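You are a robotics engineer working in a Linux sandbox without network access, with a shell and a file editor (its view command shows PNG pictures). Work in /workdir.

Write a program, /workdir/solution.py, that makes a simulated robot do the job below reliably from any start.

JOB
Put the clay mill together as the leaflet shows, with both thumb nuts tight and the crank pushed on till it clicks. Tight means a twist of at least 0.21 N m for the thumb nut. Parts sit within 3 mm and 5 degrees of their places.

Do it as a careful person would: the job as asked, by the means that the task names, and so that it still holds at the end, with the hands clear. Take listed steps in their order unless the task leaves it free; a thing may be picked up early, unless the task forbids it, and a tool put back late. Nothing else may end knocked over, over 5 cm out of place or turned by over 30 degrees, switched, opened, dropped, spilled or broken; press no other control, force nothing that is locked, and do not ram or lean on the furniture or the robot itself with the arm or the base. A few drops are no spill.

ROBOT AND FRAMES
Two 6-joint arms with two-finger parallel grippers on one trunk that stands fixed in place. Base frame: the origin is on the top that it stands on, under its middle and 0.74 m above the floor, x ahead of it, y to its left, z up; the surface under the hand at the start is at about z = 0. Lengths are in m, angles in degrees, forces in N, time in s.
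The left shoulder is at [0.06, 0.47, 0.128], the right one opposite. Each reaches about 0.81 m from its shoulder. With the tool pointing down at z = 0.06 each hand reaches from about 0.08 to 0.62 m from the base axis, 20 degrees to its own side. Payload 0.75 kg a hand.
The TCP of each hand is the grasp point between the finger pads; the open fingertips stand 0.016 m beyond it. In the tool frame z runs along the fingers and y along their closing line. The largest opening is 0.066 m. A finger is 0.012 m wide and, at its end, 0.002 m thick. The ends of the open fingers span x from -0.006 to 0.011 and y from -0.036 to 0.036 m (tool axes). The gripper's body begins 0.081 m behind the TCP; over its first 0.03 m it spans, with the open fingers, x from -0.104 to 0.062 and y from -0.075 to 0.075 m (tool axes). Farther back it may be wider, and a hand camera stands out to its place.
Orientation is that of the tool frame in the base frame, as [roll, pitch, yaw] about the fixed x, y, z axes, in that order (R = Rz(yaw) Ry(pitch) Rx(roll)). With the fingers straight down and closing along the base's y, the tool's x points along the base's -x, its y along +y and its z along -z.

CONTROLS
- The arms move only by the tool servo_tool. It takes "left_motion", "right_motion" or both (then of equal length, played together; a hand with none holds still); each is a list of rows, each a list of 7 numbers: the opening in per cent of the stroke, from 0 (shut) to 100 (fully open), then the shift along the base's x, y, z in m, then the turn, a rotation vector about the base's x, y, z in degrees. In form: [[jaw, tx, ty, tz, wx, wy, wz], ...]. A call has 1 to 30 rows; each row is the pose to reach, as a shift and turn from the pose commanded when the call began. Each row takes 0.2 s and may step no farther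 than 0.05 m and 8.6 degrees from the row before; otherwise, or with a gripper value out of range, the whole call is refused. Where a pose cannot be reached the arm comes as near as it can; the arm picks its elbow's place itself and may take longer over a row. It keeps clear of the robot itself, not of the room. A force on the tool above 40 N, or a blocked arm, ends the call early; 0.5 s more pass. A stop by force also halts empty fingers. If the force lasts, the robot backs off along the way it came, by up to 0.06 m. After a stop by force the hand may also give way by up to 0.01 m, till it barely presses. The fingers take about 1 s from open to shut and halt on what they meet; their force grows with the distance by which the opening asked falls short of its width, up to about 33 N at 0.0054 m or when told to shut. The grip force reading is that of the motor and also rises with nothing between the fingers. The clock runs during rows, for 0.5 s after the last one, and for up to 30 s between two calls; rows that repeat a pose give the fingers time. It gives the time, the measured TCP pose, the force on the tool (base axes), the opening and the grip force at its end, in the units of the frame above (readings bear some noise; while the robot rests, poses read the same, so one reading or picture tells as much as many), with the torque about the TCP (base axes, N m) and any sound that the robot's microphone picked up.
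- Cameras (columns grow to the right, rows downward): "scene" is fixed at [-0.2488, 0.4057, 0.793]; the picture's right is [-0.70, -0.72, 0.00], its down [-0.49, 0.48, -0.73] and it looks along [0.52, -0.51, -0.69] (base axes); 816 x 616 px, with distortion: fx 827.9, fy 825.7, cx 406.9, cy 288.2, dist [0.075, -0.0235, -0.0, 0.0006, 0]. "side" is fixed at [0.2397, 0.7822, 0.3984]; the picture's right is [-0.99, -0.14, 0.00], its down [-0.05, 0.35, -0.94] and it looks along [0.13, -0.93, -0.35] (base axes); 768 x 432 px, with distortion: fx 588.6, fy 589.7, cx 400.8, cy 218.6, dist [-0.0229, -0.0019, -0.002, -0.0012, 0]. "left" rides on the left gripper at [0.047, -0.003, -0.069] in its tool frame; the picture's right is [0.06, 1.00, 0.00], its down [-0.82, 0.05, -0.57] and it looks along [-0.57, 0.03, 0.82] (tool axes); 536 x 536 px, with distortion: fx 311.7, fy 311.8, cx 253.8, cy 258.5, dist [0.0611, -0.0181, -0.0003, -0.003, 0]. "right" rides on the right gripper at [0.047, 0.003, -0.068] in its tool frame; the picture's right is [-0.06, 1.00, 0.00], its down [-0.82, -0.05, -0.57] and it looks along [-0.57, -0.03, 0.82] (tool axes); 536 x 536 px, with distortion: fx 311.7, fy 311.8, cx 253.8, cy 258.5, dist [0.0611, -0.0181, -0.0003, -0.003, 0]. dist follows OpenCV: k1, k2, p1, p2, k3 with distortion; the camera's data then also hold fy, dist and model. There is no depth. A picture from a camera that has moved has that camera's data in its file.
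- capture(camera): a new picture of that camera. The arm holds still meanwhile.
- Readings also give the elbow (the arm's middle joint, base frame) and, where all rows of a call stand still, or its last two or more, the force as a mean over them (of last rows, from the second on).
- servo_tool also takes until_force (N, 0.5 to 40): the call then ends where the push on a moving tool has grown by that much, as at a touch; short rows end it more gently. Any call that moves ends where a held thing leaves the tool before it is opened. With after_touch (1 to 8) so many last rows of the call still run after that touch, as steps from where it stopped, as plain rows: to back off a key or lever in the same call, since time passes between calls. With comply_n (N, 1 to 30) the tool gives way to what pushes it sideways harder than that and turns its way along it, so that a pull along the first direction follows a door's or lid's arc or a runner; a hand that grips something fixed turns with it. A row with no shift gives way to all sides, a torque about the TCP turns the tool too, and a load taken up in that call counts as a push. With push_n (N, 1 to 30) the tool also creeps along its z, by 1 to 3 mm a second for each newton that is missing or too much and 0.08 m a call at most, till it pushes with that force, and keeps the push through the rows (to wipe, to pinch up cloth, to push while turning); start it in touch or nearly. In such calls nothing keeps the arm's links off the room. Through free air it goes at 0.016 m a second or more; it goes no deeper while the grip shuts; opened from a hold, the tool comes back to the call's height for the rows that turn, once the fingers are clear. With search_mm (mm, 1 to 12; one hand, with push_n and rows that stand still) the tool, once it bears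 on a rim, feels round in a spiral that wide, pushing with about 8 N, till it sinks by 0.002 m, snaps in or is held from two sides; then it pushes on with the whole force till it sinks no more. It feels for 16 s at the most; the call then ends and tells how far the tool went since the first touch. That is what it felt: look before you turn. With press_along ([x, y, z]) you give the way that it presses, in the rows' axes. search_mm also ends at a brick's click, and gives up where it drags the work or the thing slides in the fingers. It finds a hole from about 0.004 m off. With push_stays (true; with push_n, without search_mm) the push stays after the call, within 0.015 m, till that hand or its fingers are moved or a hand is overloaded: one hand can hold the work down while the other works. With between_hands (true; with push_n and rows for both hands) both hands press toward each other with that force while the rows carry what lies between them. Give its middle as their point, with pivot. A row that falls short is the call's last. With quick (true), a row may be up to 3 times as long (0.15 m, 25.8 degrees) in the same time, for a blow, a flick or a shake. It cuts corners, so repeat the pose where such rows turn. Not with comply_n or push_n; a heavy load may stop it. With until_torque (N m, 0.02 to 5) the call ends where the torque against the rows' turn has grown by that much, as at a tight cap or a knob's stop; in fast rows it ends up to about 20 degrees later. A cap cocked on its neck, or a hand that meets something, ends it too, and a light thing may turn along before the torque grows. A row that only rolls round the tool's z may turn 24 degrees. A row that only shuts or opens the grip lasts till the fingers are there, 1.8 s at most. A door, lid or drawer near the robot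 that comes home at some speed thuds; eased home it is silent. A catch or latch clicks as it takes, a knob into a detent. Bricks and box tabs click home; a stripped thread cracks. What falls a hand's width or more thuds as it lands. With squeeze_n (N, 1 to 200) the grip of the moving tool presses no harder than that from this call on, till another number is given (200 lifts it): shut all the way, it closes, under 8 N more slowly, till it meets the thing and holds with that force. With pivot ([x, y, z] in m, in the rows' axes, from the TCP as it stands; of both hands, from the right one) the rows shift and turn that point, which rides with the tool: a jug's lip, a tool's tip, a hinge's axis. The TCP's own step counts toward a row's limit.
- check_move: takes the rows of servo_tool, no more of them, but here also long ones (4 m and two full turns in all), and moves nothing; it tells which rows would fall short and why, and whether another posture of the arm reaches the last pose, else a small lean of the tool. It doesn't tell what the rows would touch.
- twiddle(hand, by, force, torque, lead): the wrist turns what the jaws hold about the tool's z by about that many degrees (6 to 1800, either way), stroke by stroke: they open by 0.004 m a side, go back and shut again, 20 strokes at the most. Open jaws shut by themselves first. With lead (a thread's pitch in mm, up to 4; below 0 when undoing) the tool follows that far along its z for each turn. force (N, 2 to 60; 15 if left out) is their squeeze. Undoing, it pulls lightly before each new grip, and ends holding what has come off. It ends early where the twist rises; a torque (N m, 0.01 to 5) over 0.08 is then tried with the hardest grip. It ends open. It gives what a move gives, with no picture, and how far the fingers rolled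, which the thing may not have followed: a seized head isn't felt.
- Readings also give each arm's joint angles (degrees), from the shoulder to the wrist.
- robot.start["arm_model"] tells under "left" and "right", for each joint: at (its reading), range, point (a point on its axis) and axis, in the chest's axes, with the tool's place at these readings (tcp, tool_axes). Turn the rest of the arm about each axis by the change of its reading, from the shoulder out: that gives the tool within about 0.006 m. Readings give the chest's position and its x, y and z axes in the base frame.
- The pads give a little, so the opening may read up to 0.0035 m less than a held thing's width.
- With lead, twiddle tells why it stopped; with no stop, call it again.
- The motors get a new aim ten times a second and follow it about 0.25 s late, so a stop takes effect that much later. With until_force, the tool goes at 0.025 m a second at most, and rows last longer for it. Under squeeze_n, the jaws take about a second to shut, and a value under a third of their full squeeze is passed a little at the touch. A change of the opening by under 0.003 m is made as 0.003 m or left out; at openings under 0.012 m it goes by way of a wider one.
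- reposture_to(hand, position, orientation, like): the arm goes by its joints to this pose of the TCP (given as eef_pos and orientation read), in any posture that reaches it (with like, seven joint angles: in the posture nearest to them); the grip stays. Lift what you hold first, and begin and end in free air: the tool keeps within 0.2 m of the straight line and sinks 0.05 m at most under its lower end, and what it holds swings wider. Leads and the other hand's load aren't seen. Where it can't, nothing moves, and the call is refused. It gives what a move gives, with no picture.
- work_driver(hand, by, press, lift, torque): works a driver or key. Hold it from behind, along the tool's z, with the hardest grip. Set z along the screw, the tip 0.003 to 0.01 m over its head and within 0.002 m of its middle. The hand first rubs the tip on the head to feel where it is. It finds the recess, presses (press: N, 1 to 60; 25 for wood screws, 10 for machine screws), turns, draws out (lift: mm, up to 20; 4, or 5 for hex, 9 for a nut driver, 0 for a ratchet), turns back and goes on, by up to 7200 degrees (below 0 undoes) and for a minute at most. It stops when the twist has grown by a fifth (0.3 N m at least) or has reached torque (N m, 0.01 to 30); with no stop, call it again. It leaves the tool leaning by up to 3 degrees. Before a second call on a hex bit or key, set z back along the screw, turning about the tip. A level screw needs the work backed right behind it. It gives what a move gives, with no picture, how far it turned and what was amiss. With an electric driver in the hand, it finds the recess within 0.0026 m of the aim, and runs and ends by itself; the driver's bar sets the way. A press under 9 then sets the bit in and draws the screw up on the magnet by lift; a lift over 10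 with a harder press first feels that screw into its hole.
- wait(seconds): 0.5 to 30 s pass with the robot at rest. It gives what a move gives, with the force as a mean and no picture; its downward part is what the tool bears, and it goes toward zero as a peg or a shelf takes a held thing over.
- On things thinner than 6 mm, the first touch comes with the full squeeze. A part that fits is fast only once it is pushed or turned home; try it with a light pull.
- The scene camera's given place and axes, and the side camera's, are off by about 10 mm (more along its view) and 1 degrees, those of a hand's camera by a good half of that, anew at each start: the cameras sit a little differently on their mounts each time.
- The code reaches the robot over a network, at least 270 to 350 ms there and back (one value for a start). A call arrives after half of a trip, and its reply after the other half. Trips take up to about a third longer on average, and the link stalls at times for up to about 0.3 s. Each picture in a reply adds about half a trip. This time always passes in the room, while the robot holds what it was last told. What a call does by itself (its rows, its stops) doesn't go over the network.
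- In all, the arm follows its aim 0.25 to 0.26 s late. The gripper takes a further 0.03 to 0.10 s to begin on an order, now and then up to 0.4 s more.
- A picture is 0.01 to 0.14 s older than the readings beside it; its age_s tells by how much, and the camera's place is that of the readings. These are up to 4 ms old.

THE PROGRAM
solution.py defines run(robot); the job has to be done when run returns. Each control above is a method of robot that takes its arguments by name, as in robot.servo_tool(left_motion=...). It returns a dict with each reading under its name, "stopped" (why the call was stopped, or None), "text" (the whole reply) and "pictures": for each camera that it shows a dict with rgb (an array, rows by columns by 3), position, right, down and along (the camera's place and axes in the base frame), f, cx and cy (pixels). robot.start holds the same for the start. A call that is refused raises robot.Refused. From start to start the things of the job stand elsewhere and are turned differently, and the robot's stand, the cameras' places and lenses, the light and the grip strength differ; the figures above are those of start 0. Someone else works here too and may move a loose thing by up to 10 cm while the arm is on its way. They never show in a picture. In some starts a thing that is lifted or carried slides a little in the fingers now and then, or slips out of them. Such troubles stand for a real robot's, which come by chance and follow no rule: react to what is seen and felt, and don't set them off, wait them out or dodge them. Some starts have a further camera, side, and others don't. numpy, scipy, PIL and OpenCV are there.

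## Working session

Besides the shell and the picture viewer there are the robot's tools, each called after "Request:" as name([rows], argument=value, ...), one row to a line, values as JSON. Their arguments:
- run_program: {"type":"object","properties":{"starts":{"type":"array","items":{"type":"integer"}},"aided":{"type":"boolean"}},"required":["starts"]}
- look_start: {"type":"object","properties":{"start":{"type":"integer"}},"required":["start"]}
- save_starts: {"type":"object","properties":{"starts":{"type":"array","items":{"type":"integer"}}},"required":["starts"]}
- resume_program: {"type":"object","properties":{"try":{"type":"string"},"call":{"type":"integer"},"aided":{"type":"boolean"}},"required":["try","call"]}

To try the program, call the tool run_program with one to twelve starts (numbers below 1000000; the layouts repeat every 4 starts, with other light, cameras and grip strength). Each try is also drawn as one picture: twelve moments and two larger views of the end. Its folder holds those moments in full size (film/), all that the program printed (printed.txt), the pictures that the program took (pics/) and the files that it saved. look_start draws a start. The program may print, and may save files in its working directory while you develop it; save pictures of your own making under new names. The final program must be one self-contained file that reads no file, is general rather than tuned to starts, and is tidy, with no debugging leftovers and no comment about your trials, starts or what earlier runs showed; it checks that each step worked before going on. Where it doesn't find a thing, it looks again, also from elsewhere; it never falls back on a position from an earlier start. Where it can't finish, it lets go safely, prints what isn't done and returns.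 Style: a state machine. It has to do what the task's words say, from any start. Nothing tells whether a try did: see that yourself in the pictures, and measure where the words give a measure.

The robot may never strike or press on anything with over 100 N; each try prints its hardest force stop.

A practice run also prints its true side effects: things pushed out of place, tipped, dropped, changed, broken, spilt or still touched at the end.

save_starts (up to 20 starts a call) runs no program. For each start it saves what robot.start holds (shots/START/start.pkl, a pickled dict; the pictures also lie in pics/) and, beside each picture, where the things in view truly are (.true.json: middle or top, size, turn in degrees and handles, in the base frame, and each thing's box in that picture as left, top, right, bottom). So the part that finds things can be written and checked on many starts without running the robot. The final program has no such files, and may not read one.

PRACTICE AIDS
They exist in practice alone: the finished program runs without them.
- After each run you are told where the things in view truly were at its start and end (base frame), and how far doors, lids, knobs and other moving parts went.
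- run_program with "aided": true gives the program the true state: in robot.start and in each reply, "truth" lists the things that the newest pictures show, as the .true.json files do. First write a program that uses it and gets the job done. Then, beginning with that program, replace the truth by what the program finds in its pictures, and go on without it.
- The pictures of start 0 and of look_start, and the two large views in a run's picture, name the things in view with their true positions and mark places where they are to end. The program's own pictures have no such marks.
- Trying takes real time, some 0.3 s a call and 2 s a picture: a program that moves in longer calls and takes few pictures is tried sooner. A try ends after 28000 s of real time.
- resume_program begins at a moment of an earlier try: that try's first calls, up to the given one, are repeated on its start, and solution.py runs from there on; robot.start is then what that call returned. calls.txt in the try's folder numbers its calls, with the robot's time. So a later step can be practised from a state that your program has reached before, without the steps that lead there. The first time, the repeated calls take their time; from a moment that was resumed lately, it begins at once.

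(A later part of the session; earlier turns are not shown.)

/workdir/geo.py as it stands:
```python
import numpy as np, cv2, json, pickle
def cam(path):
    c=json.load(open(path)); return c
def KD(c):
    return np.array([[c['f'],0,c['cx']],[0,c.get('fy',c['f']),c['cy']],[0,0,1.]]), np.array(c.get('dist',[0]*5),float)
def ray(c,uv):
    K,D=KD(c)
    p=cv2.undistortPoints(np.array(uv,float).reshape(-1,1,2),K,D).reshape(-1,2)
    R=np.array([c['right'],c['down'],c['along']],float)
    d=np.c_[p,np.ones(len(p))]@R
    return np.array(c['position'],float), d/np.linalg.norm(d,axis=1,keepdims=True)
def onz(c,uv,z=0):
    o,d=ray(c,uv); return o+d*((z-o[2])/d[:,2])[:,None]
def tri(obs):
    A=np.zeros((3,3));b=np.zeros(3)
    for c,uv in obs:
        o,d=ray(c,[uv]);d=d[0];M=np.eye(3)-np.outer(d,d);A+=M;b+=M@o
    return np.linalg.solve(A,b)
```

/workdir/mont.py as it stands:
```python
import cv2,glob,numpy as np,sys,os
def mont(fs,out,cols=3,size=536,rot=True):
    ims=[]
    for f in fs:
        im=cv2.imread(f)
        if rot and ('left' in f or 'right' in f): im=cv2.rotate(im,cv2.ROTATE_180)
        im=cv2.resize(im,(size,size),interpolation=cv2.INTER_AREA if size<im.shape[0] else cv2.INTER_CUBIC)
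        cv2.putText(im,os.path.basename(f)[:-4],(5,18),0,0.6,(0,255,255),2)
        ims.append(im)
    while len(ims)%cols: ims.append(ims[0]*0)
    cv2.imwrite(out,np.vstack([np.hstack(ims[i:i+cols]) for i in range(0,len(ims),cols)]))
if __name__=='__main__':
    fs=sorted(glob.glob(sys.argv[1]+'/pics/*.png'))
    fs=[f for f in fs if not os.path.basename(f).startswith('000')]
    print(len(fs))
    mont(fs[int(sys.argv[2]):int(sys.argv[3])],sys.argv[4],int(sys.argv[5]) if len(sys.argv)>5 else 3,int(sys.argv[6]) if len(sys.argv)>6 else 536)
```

View /workdir/v/a.png

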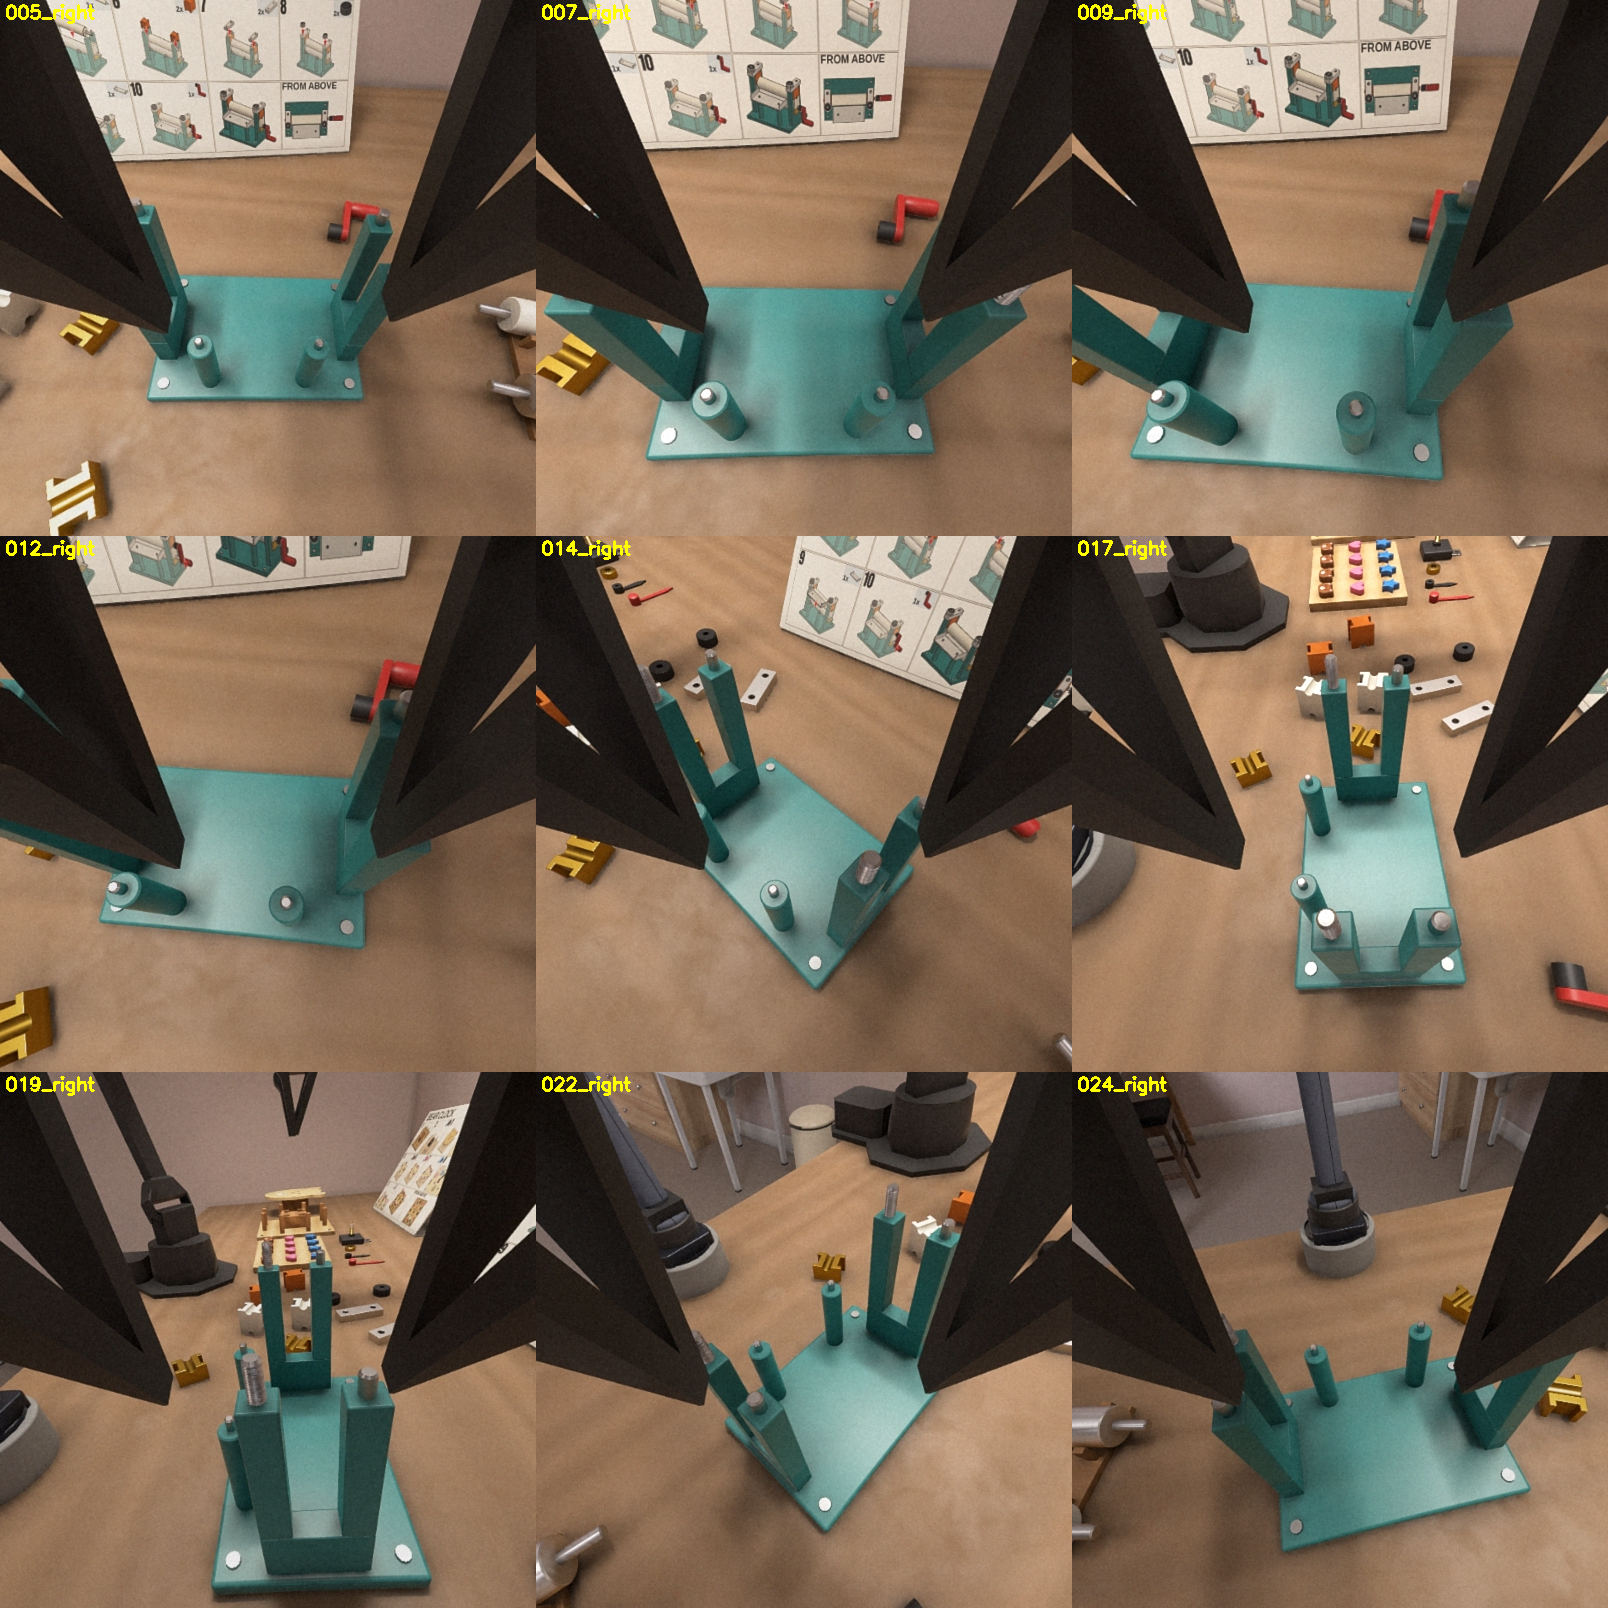

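View /workdir/v/b.png

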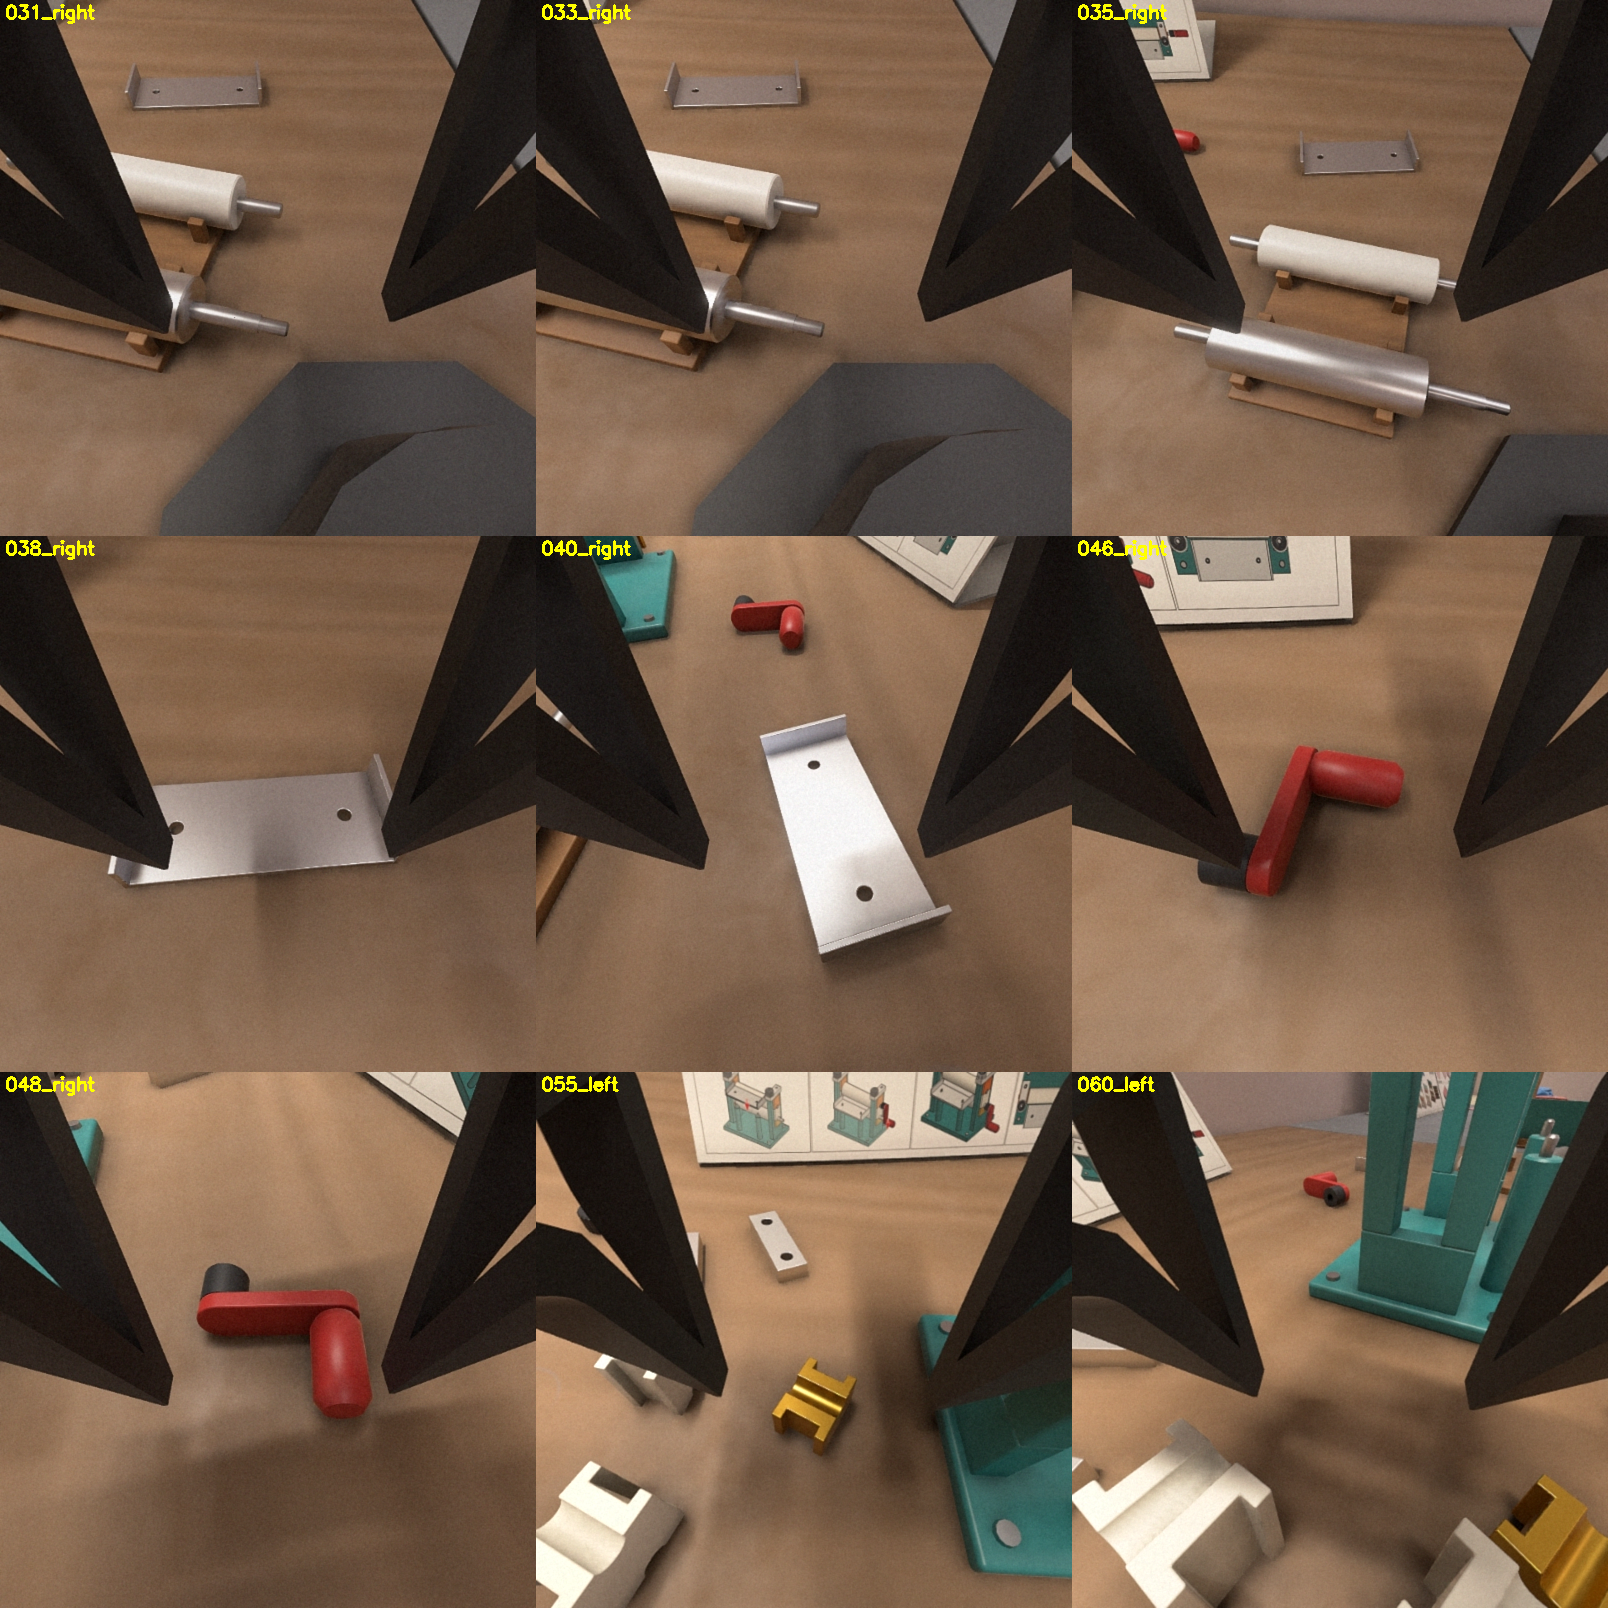

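```bash
cd /workdir; python3 mont.py runs/004_start1 18 26 v/a.png;python3 mont.py runs/004_start1 26 32 v/b.png; grep -v "joints allow" runs/004_start1/printed.txt | sed -n '1,30p' | cut -c1-200;  grep -A4 "70 15 0.13" runs/004_start1/printed.txt
```

```text
32
32
left t 1.5 cmd [0.3  0.35 0.25] err [-0.1 -0.9  0. ] [-0.0005  0.3     0.2   ] F [2.9, -2.1, 2.3] w 0.0659 None []
right t 3.9 cmd [ 0.3  -0.25  0.27] err [-2.7 -3.  -1.6] [-0.7003  0.2994  0.1018] F [-3.0, -2.4, -2.6] w 0.0659 None []
VIEW [ 0.296 -0.003  0.08 ] 0 0 0.27
right t 7.2 cmd [ 0.1891 -0.003   0.2329] err [-1.3  0.3 -3.3] [-0.8992 -0.3023  0.2976] F [-1.6, -7.2, -4.1] w 0.0659 None []
VIEW [ 0.316 -0.003  0.07 ] 0 0 0.22
right t 9.5 cmd [ 0.2376 -0.003   0.1819] err [-2.   0.1 -1.1] [-0.5    -0.4    -0.0017] F [0.2, 0.7, 2.0] w 0.0659 None []
VIEW [ 0.316 -0.078  0.1  ] 0 0 0.16
right t 11.6 cmd [ 0.2718 -0.078   0.1627] err [-26.   41.4   1.9] [ 3.4776 -1.3142  6.2423] F [0.3, 1.5, -4.2] w 0.0651 stopped in row 5 (right hand): the force on the tool passed its limit at 47 N (
RESYNC
VIEW [ 0.296 -0.078  0.1  ] 0 -15 0.15
right t 13.9 cmd [ 0.2729 -0.078   0.1626] err [-28.3175  38.5      5.3925] [ 5.7245 -2.5252  6.2568] F [1.4, 3.9, 0.3] w 0.0608 stopped in row 5 (right hand): the force on the tool passed its limit a
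RESYNC
VIEW [ 0.296 -0.003  0.08 ] 45 0 0.24
right t 16.7 cmd [ 0.2325 -0.0665  0.2083] err [ 2.0982 -0.1018 -4.2   ] [-0.6318  1.0634 -0.5031] F [2.6, 6.8, 1.8] w 0.0659 None []
VIEW [0.266 0.027 0.08 ] 90 0 0.24
right t 19.9 cmd [ 0.266  -0.0628  0.2083] err [-1.7 -1.6  3. ] [-0.1971  1.1005 -0.3019] F [-3.4, -5.8, -2.4] w 0.0659 None []
skip [0.266 0.097 0.1  ] 90 0 0.16 None
VIEW [0.266 0.047 0.1  ] 90 25 0.26
right t 22.4 cmd [ 0.266  -0.1059  0.1884] err [ 0.5    -1.4288 -1.5738] [-0.8891  1.5526 -0.0936] F [3.8, 4.0, 0.5] w 0.0659 None []
VIEW [ 0.266 -0.003  0.08 ] 135 0 0.24
right t 25.7 cmd [ 0.3295 -0.0665  0.2083] err [ 0.7018 -3.3018  2.4   ] [-0.4879  1.6284 -0.4895] F [-4.2, -6.2, -3.3] w 0.0659 None []
VIEW [ 0.236 -0.003  0.08 ] 170 0 0.24
right t 28.6 cmd [ 0.3244 -0.0186  0.2083] err [ 1.0643 -1.9064  1.    ] [-1.5755  1.4026 -0.4827] F [-4.0, -9.2, -4.0] w 0.0659 None []
right t 32.5 cmd [ 0.3  -0.2   0.25] err [ 1.4  2.9 -0.7] [-0.236   1.5634  0.2934] F [3.8, 4.2, 2.7] w 0.0659 None []
right t 33.5 cmd [ 0.3  -0.2   0.25] err [ 1.   2.4 -0.9] [-0.3159  1.6793  0.1916] F [3.8, 4.4, 1.6] w 0.0659 None []
right t 36.7 cmd [ 0.1558 -0.41    0.15  ] err [2.5 1.6 7.7] [ 0.6017 -0.4979  0.4026] F [1.9, 1.7, 1.2] w 0.0659 None []
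VIEW (0.2, -0.41, 0.03) 0 0 0.16
right t 38.0 cmd [ 0.1558 -0.41    0.0927] err [-0.2 -0.2 12.3] [ 0.6003 -0.3995  0.1021] F [-0.6, 0.1, 1.9] w 0.0659 None []
VIEW (0.18, -0.41, 0.03) 70 15 0.13
right t 39.4 cmd [ 0.1677 -0.4439  0.0598] err [-11.3744  32.8643  43.7122] [ -8.4123  12.9312 -68.7297] F [0.4, 1.4, 2.3] w 0.0659 None []
VIEW (0.18, -0.41, 0.03) 70 15 0.13
right t 39.4 cmd [ 0.1677 -0.4439  0.0598] err [-11.3744  32.8643  43.7122] [ -8.4123  12.9312 -68.7297] F [0.4, 1.4, 2.3] w 0.0659 None []
    ["right hand out of reach, approached as far as the arm can: row 1 (row 1: the arm would meet the robot's body; short by 0.004 m and 5.0 degrees)", "right joints allow a turn about the tool's z of: [0.0, -110.0]", 'stops so far: 2, the hardest at 50 N']
RESYNC
VIEW (0.27, -0.31, 0.03) 0 0 0.24
```

View /workdir/v/a.png

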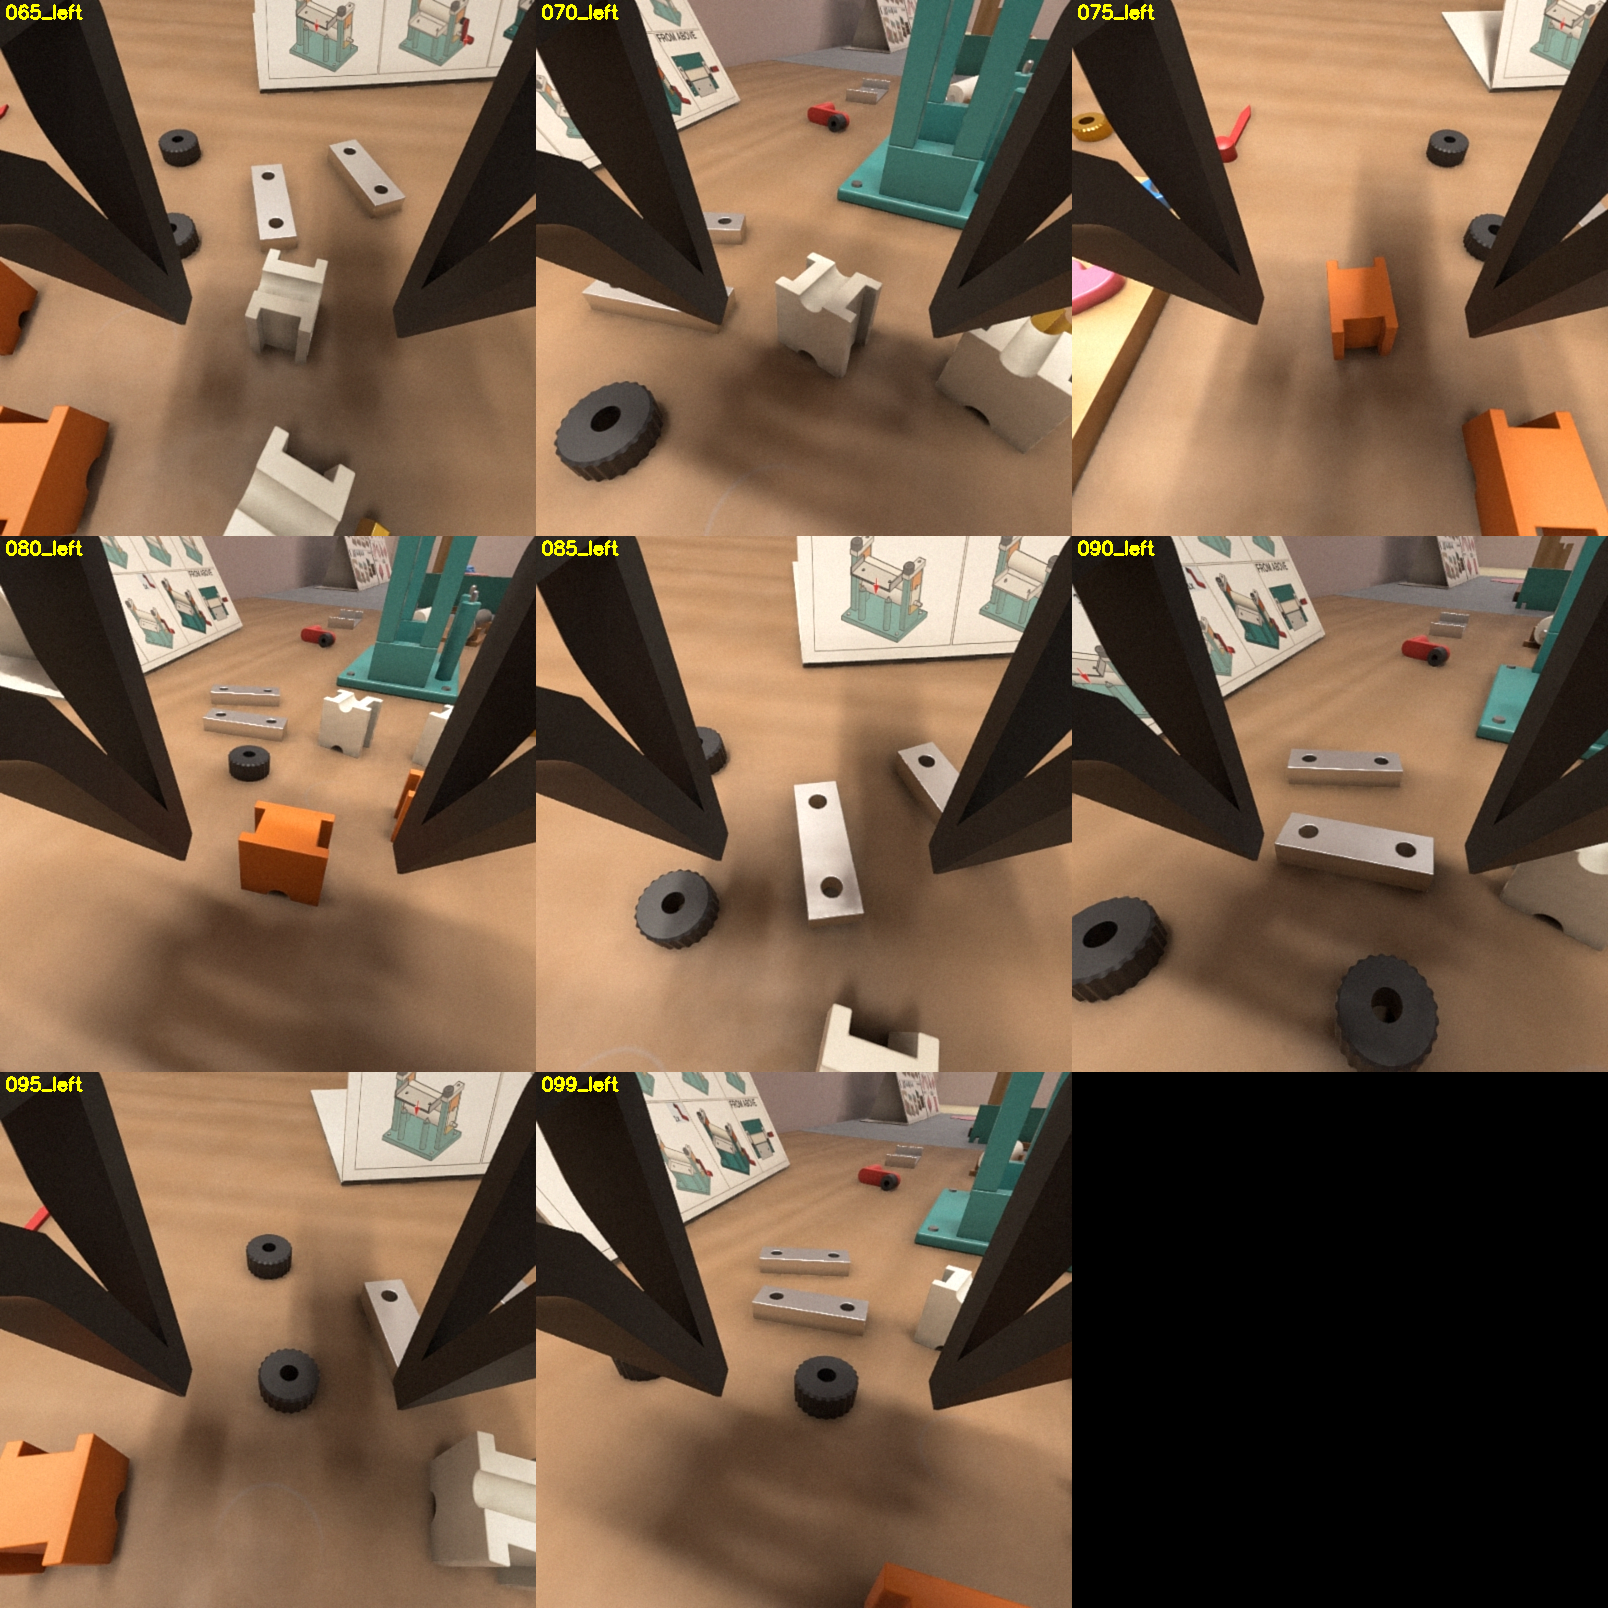

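View /workdir/v/b.png

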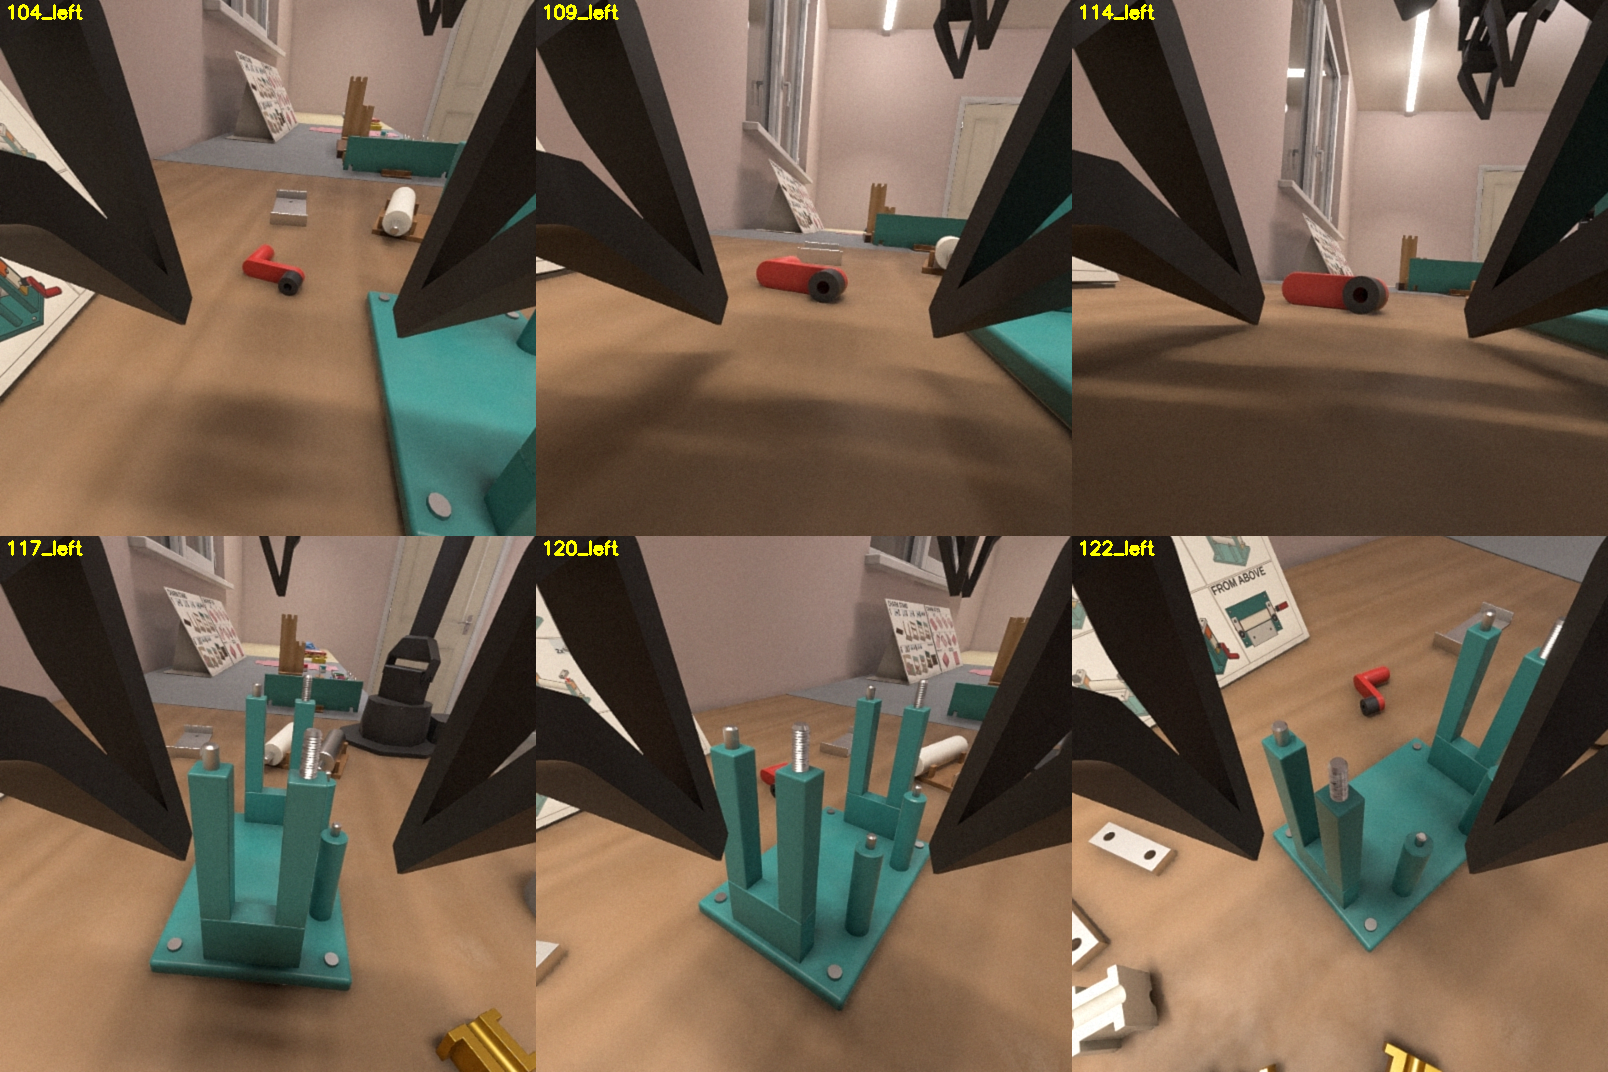

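```bash
cd /workdir; cat > crop.py <<'E'
import cv2,numpy as np,sys
def crop(f,x,y,w,out=800,gamma=1.0,rot=True):
    im=cv2.imread(f)
    if rot: im=cv2.rotate(im,cv2.ROTATE_180)
    k=out/w
    M=np.array([[k,0,out/2-k*x],[0,k,out/2-k*y]])
    c=cv2.warpAffine(im,M,(out,out),flags=cv2.INTER_CUBIC)
    return (255*(c/255.)**gamma).astype(np.uint8)
E
python3 -c "
from crop import *
P='runs/004_start1/pics/'
a=[crop(P+'114_left.png',280,293,80,gamma=0.5),crop(P+'031_right.png',240,315,140),crop(P+'019_right.png',310,320,200),crop(P+'065_left.png',285,305,140)]
cv2.imwrite('v/a.png',np.vstack([np.hstack(a[:2]),np.hstack(a[2:])]))"
```

```text
(no output)
```

View /workdir/v/a.png

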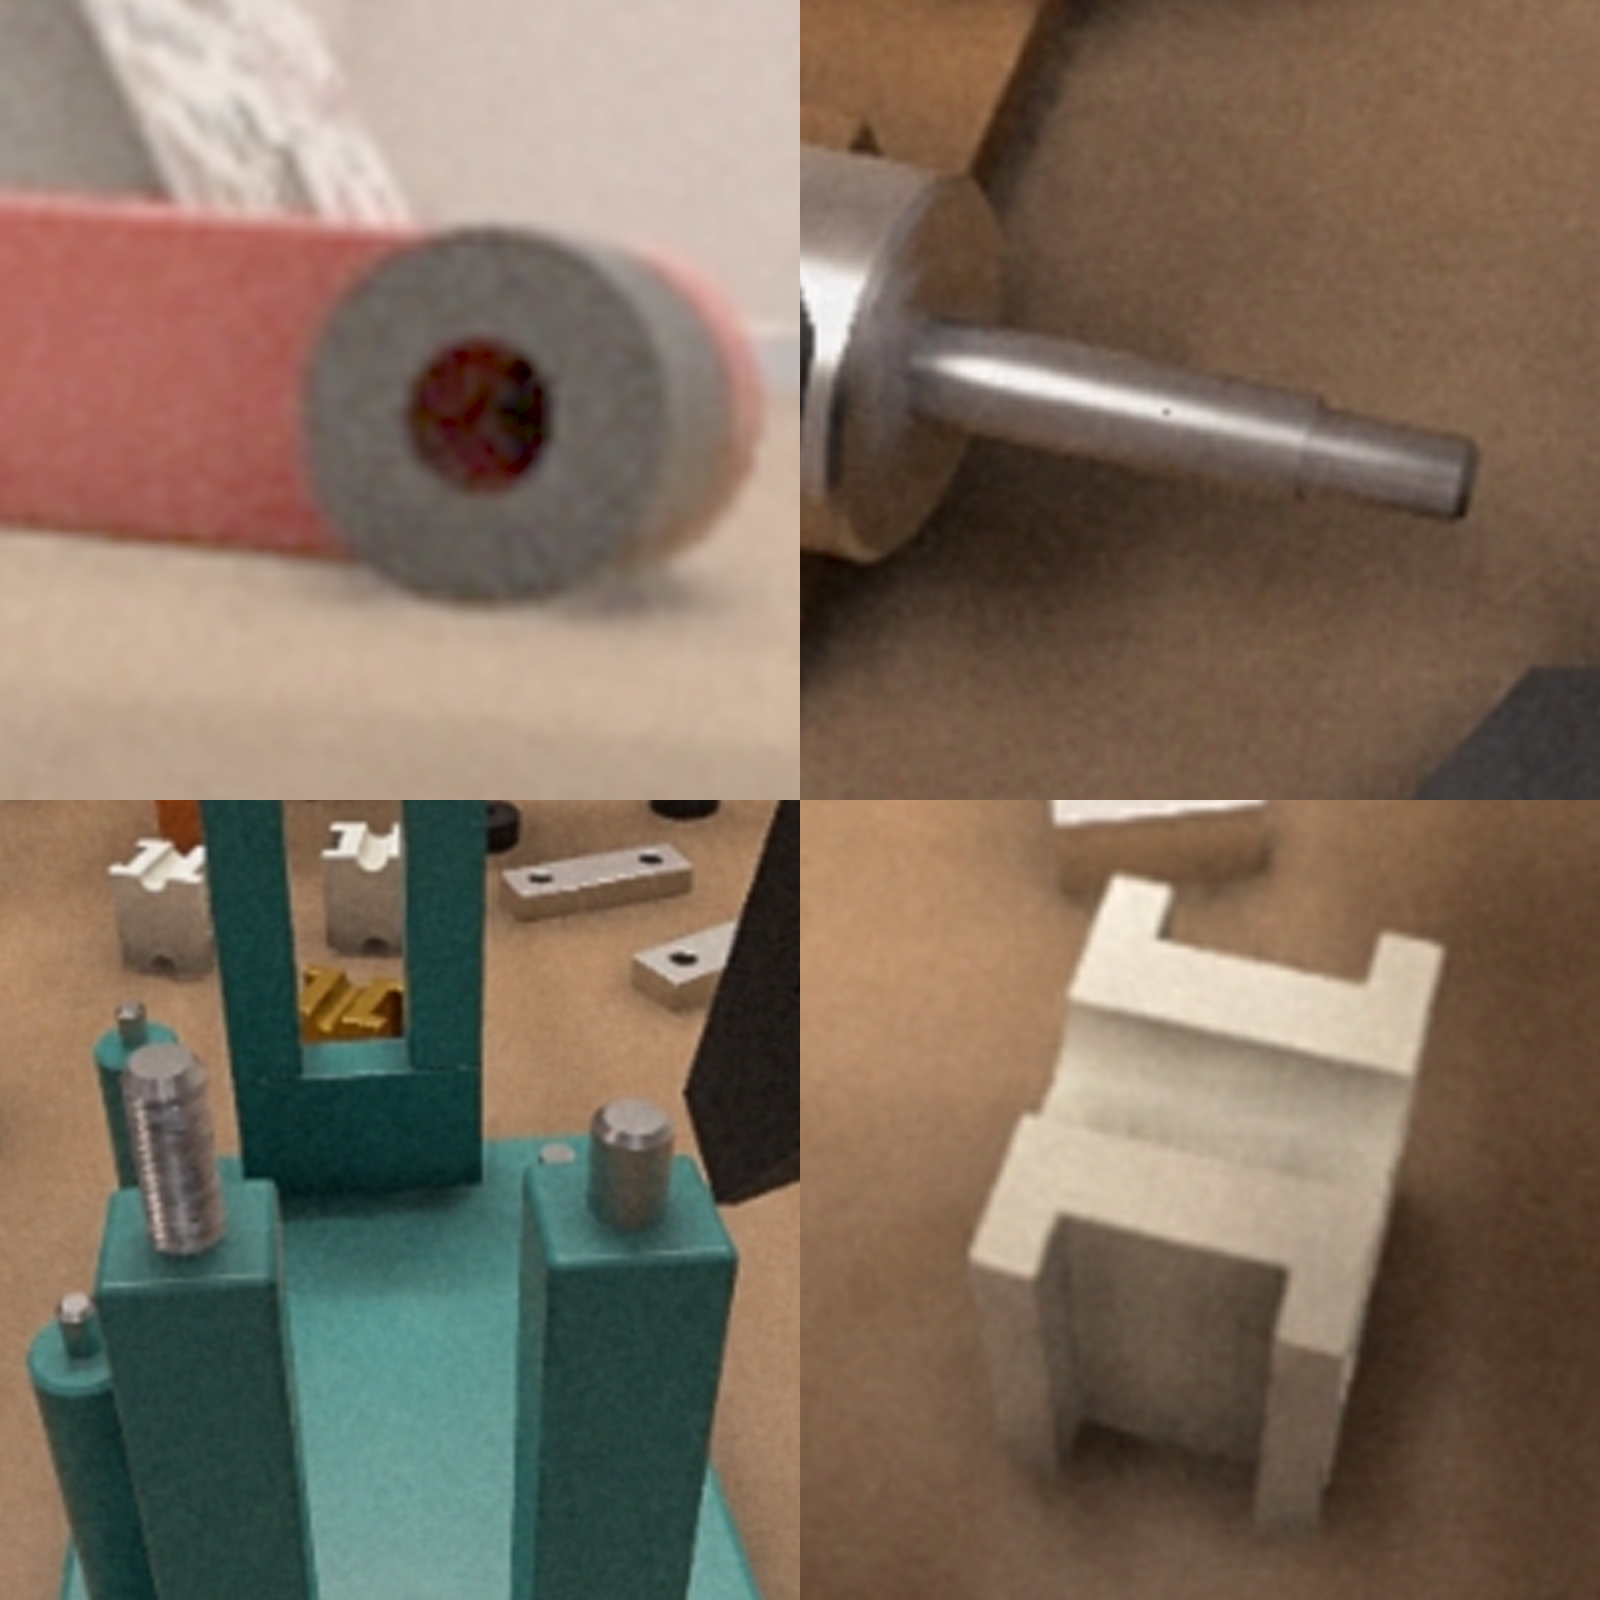

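```bash
cd /workdir; cat > ba.py <<'E'
from geo import *
from scipy.optimize import least_squares
from scipy.spatial.transform import Rotation as Rot
np.set_printoptions(precision=1,suppress=True,linewidth=200)
obs={'017_right':dict(spp=(344,253),smm=(239,432),spm=(376,428),tp=(259,122),pp=(327,131),tm=(254,382),pm=(369,383),gp=(237,240),gm=(231,345)),
'022_right':dict(spm=(289,432),smp=(319,242),tp=(357,116),pp=(413,151),pm=(220,327),tm=(160,262),gp=(295,209),gm=(222,271)),
'014_right':dict(smm=(279,426),spp=(234,231),tm=(335,325),pp=(176,116),gm=(237,352)),
'005_right':dict(smp=(163,383),smm=(349,383),spp=(184,283),spm=(334,287),gp=(198,341),gm=(319,343),pm=(384,212),pp=(139,202)),
'007_right':dict(smp=(133,435),smm=(379,431),spm=(354,300),gp=(172,394),gm=(347,394)),
'120_left':dict(smp=(299,436),spp=(184,362),spm=(294,276),smm=(383,308),tp=(264,192),pp=(195,193),tm=(387,146),pm=(335,151),gp=(336,299),gm=(381,251)),
'019_right':dict(smm=(233,487),spm=(403,481),tm=(252,286),pm=(369,301),gm=(229,346),gp=(243,273)),
'117_left':dict(spp=(174,408),smp=(331,423),pp=(210,211),tp=(313,195),pm=(257,148),tm=(308,140),gp=(337,289))}
names=['sx0','sx1','sy','tx','ty','tz','pz','gx','gy','gz']
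def pts(q):
    sx0,sx1,sy,tx,ty,tz,pz,gx,gy,gz=q
    return dict(spp=(sx1,sy,11),spm=(sx1,-sy,11),smp=(sx0,sy,11),smm=(sx0,-sy,11),tp=(-tx,ty,tz),tm=(-tx,-ty,tz),pp=(tx,ty,pz),pm=(tx,-ty,pz),gp=(gx,gy,gz),gm=(gx,-gy,gz))
cams={k:cam(f'runs/004_start1/pics/{k}.json') for k in obs}
def res(x):
    P=pts(x[:10]);r=[];o=x[10:13]
    for i,(k,ob) in enumerate(obs.items()):
        c=cams[k];d=x[13+6*i:19+6*i]
        R=np.array([c['right'],c['down'],c['along']])@Rot.from_rotvec(d[3:],degrees=True).as_matrix().T
        K,D=KD(c)
        X=(np.array([P[n] for n in ob])+o-np.array(c['position'])*1000-d[:3])@R.T
        uv=cv2.projectPoints(X,np.zeros(3),np.zeros(3),K,D)[0].reshape(-1,2)
        r+=list((uv-(535-np.array(list(ob.values())))).ravel())+list(d[:3]/8)+list(d[3:]/4)
    r.append((x[3]-20)*10)
    return r
x=least_squares(res,np.r_[-50,50,80,20,75,160,150,-50,45,80,266,-3,0,np.zeros(6*len(obs))],loss='soft_l1').x
print(dict(zip(names,x[:10].round(1))),x[10:13]);print(x[13:].reshape(-1,6));print(np.std(res(x)))
E
python3 ba.py
```

```text
{'sx0': np.float64(-46.1), 'sx1': np.float64(48.7), 'sy': np.float64(74.8), 'tx': np.float64(20.1), 'ty': np.float64(74.5), 'tz': np.float64(146.4), 'pz': np.float64(137.7), 'gx': np.float64(-42.2), 'gy': np.float64(38.1), 'gz': np.float64(82.9)} [270.8  -5.3  23.6]
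[[ 0.8  5.2 -1.8 -2.7  1.3  2.3]
 [-8.   5.9 -2.  -2.3  1.6  2.2]
 [ 4.5  3.6 -0.5 -3.2  1.   2.5]
 [ 6.1 -4.4 -5.8 -3.4 -0.   2.1]
 [ 3.6 -4.5 -0.2 -3.3  0.7  2.2]
 [-1.1 -6.1  5.8  0.5  0.4  0.7]
 [-1.6 10.4 -0.7 -1.8  0.6  2.7]
 [-5.7 -9.5  6.5  0.4  0.7  0.6]]
0.5875474899806118
```

Request:
look_start(start=2)

```text
time: 0.0
left_eef_pos: [0.3194, 0.3222, 0.2876]
left_orientation: [179.7, -0.6, 180.0]
left_contact_force: [0.2, -0.2, 0.2]
left_wrist_torque: [-0.01, -0.05, -0.02]
left_gripper_width: 0.066
left_gripper_force: 0.1
left_joint angles: [29.7, -10.2, 0.0, 89.9, 0.0, 101.0, 29.6]
left_elbow: [0.0652, 0.467, 0.4338]
right_eef_pos: [0.3007, -0.4691, 0.3249]
right_orientation: [179.9, -0.7, -180.0]
right_contact_force: [-0.2, 0.0, -0.2]
right_wrist_torque: [-0.01, -0.03, 0.01]
right_gripper_width: 0.066
right_gripper_force: 0.1
right_joint angles: [0.1, -19.1, 0.0, 90.9, 0.1, 108.9, 0.1]
right_elbow: [0.0182, -0.47, 0.4311]
chest position: [-0.0, -0.0001, 0.1278]
chest axes: [[1.0, 0.0, 0.0], [0.0, 1.0, 0.0], [0.0, 0.0, 1.0]]
pictures: runs/005_start2/pics/000_scene.png, runs/005_start2/pics/000_right.png, runs/005_start2/pics/000_left.png, runs/005_start2/pics/000_side.png
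```

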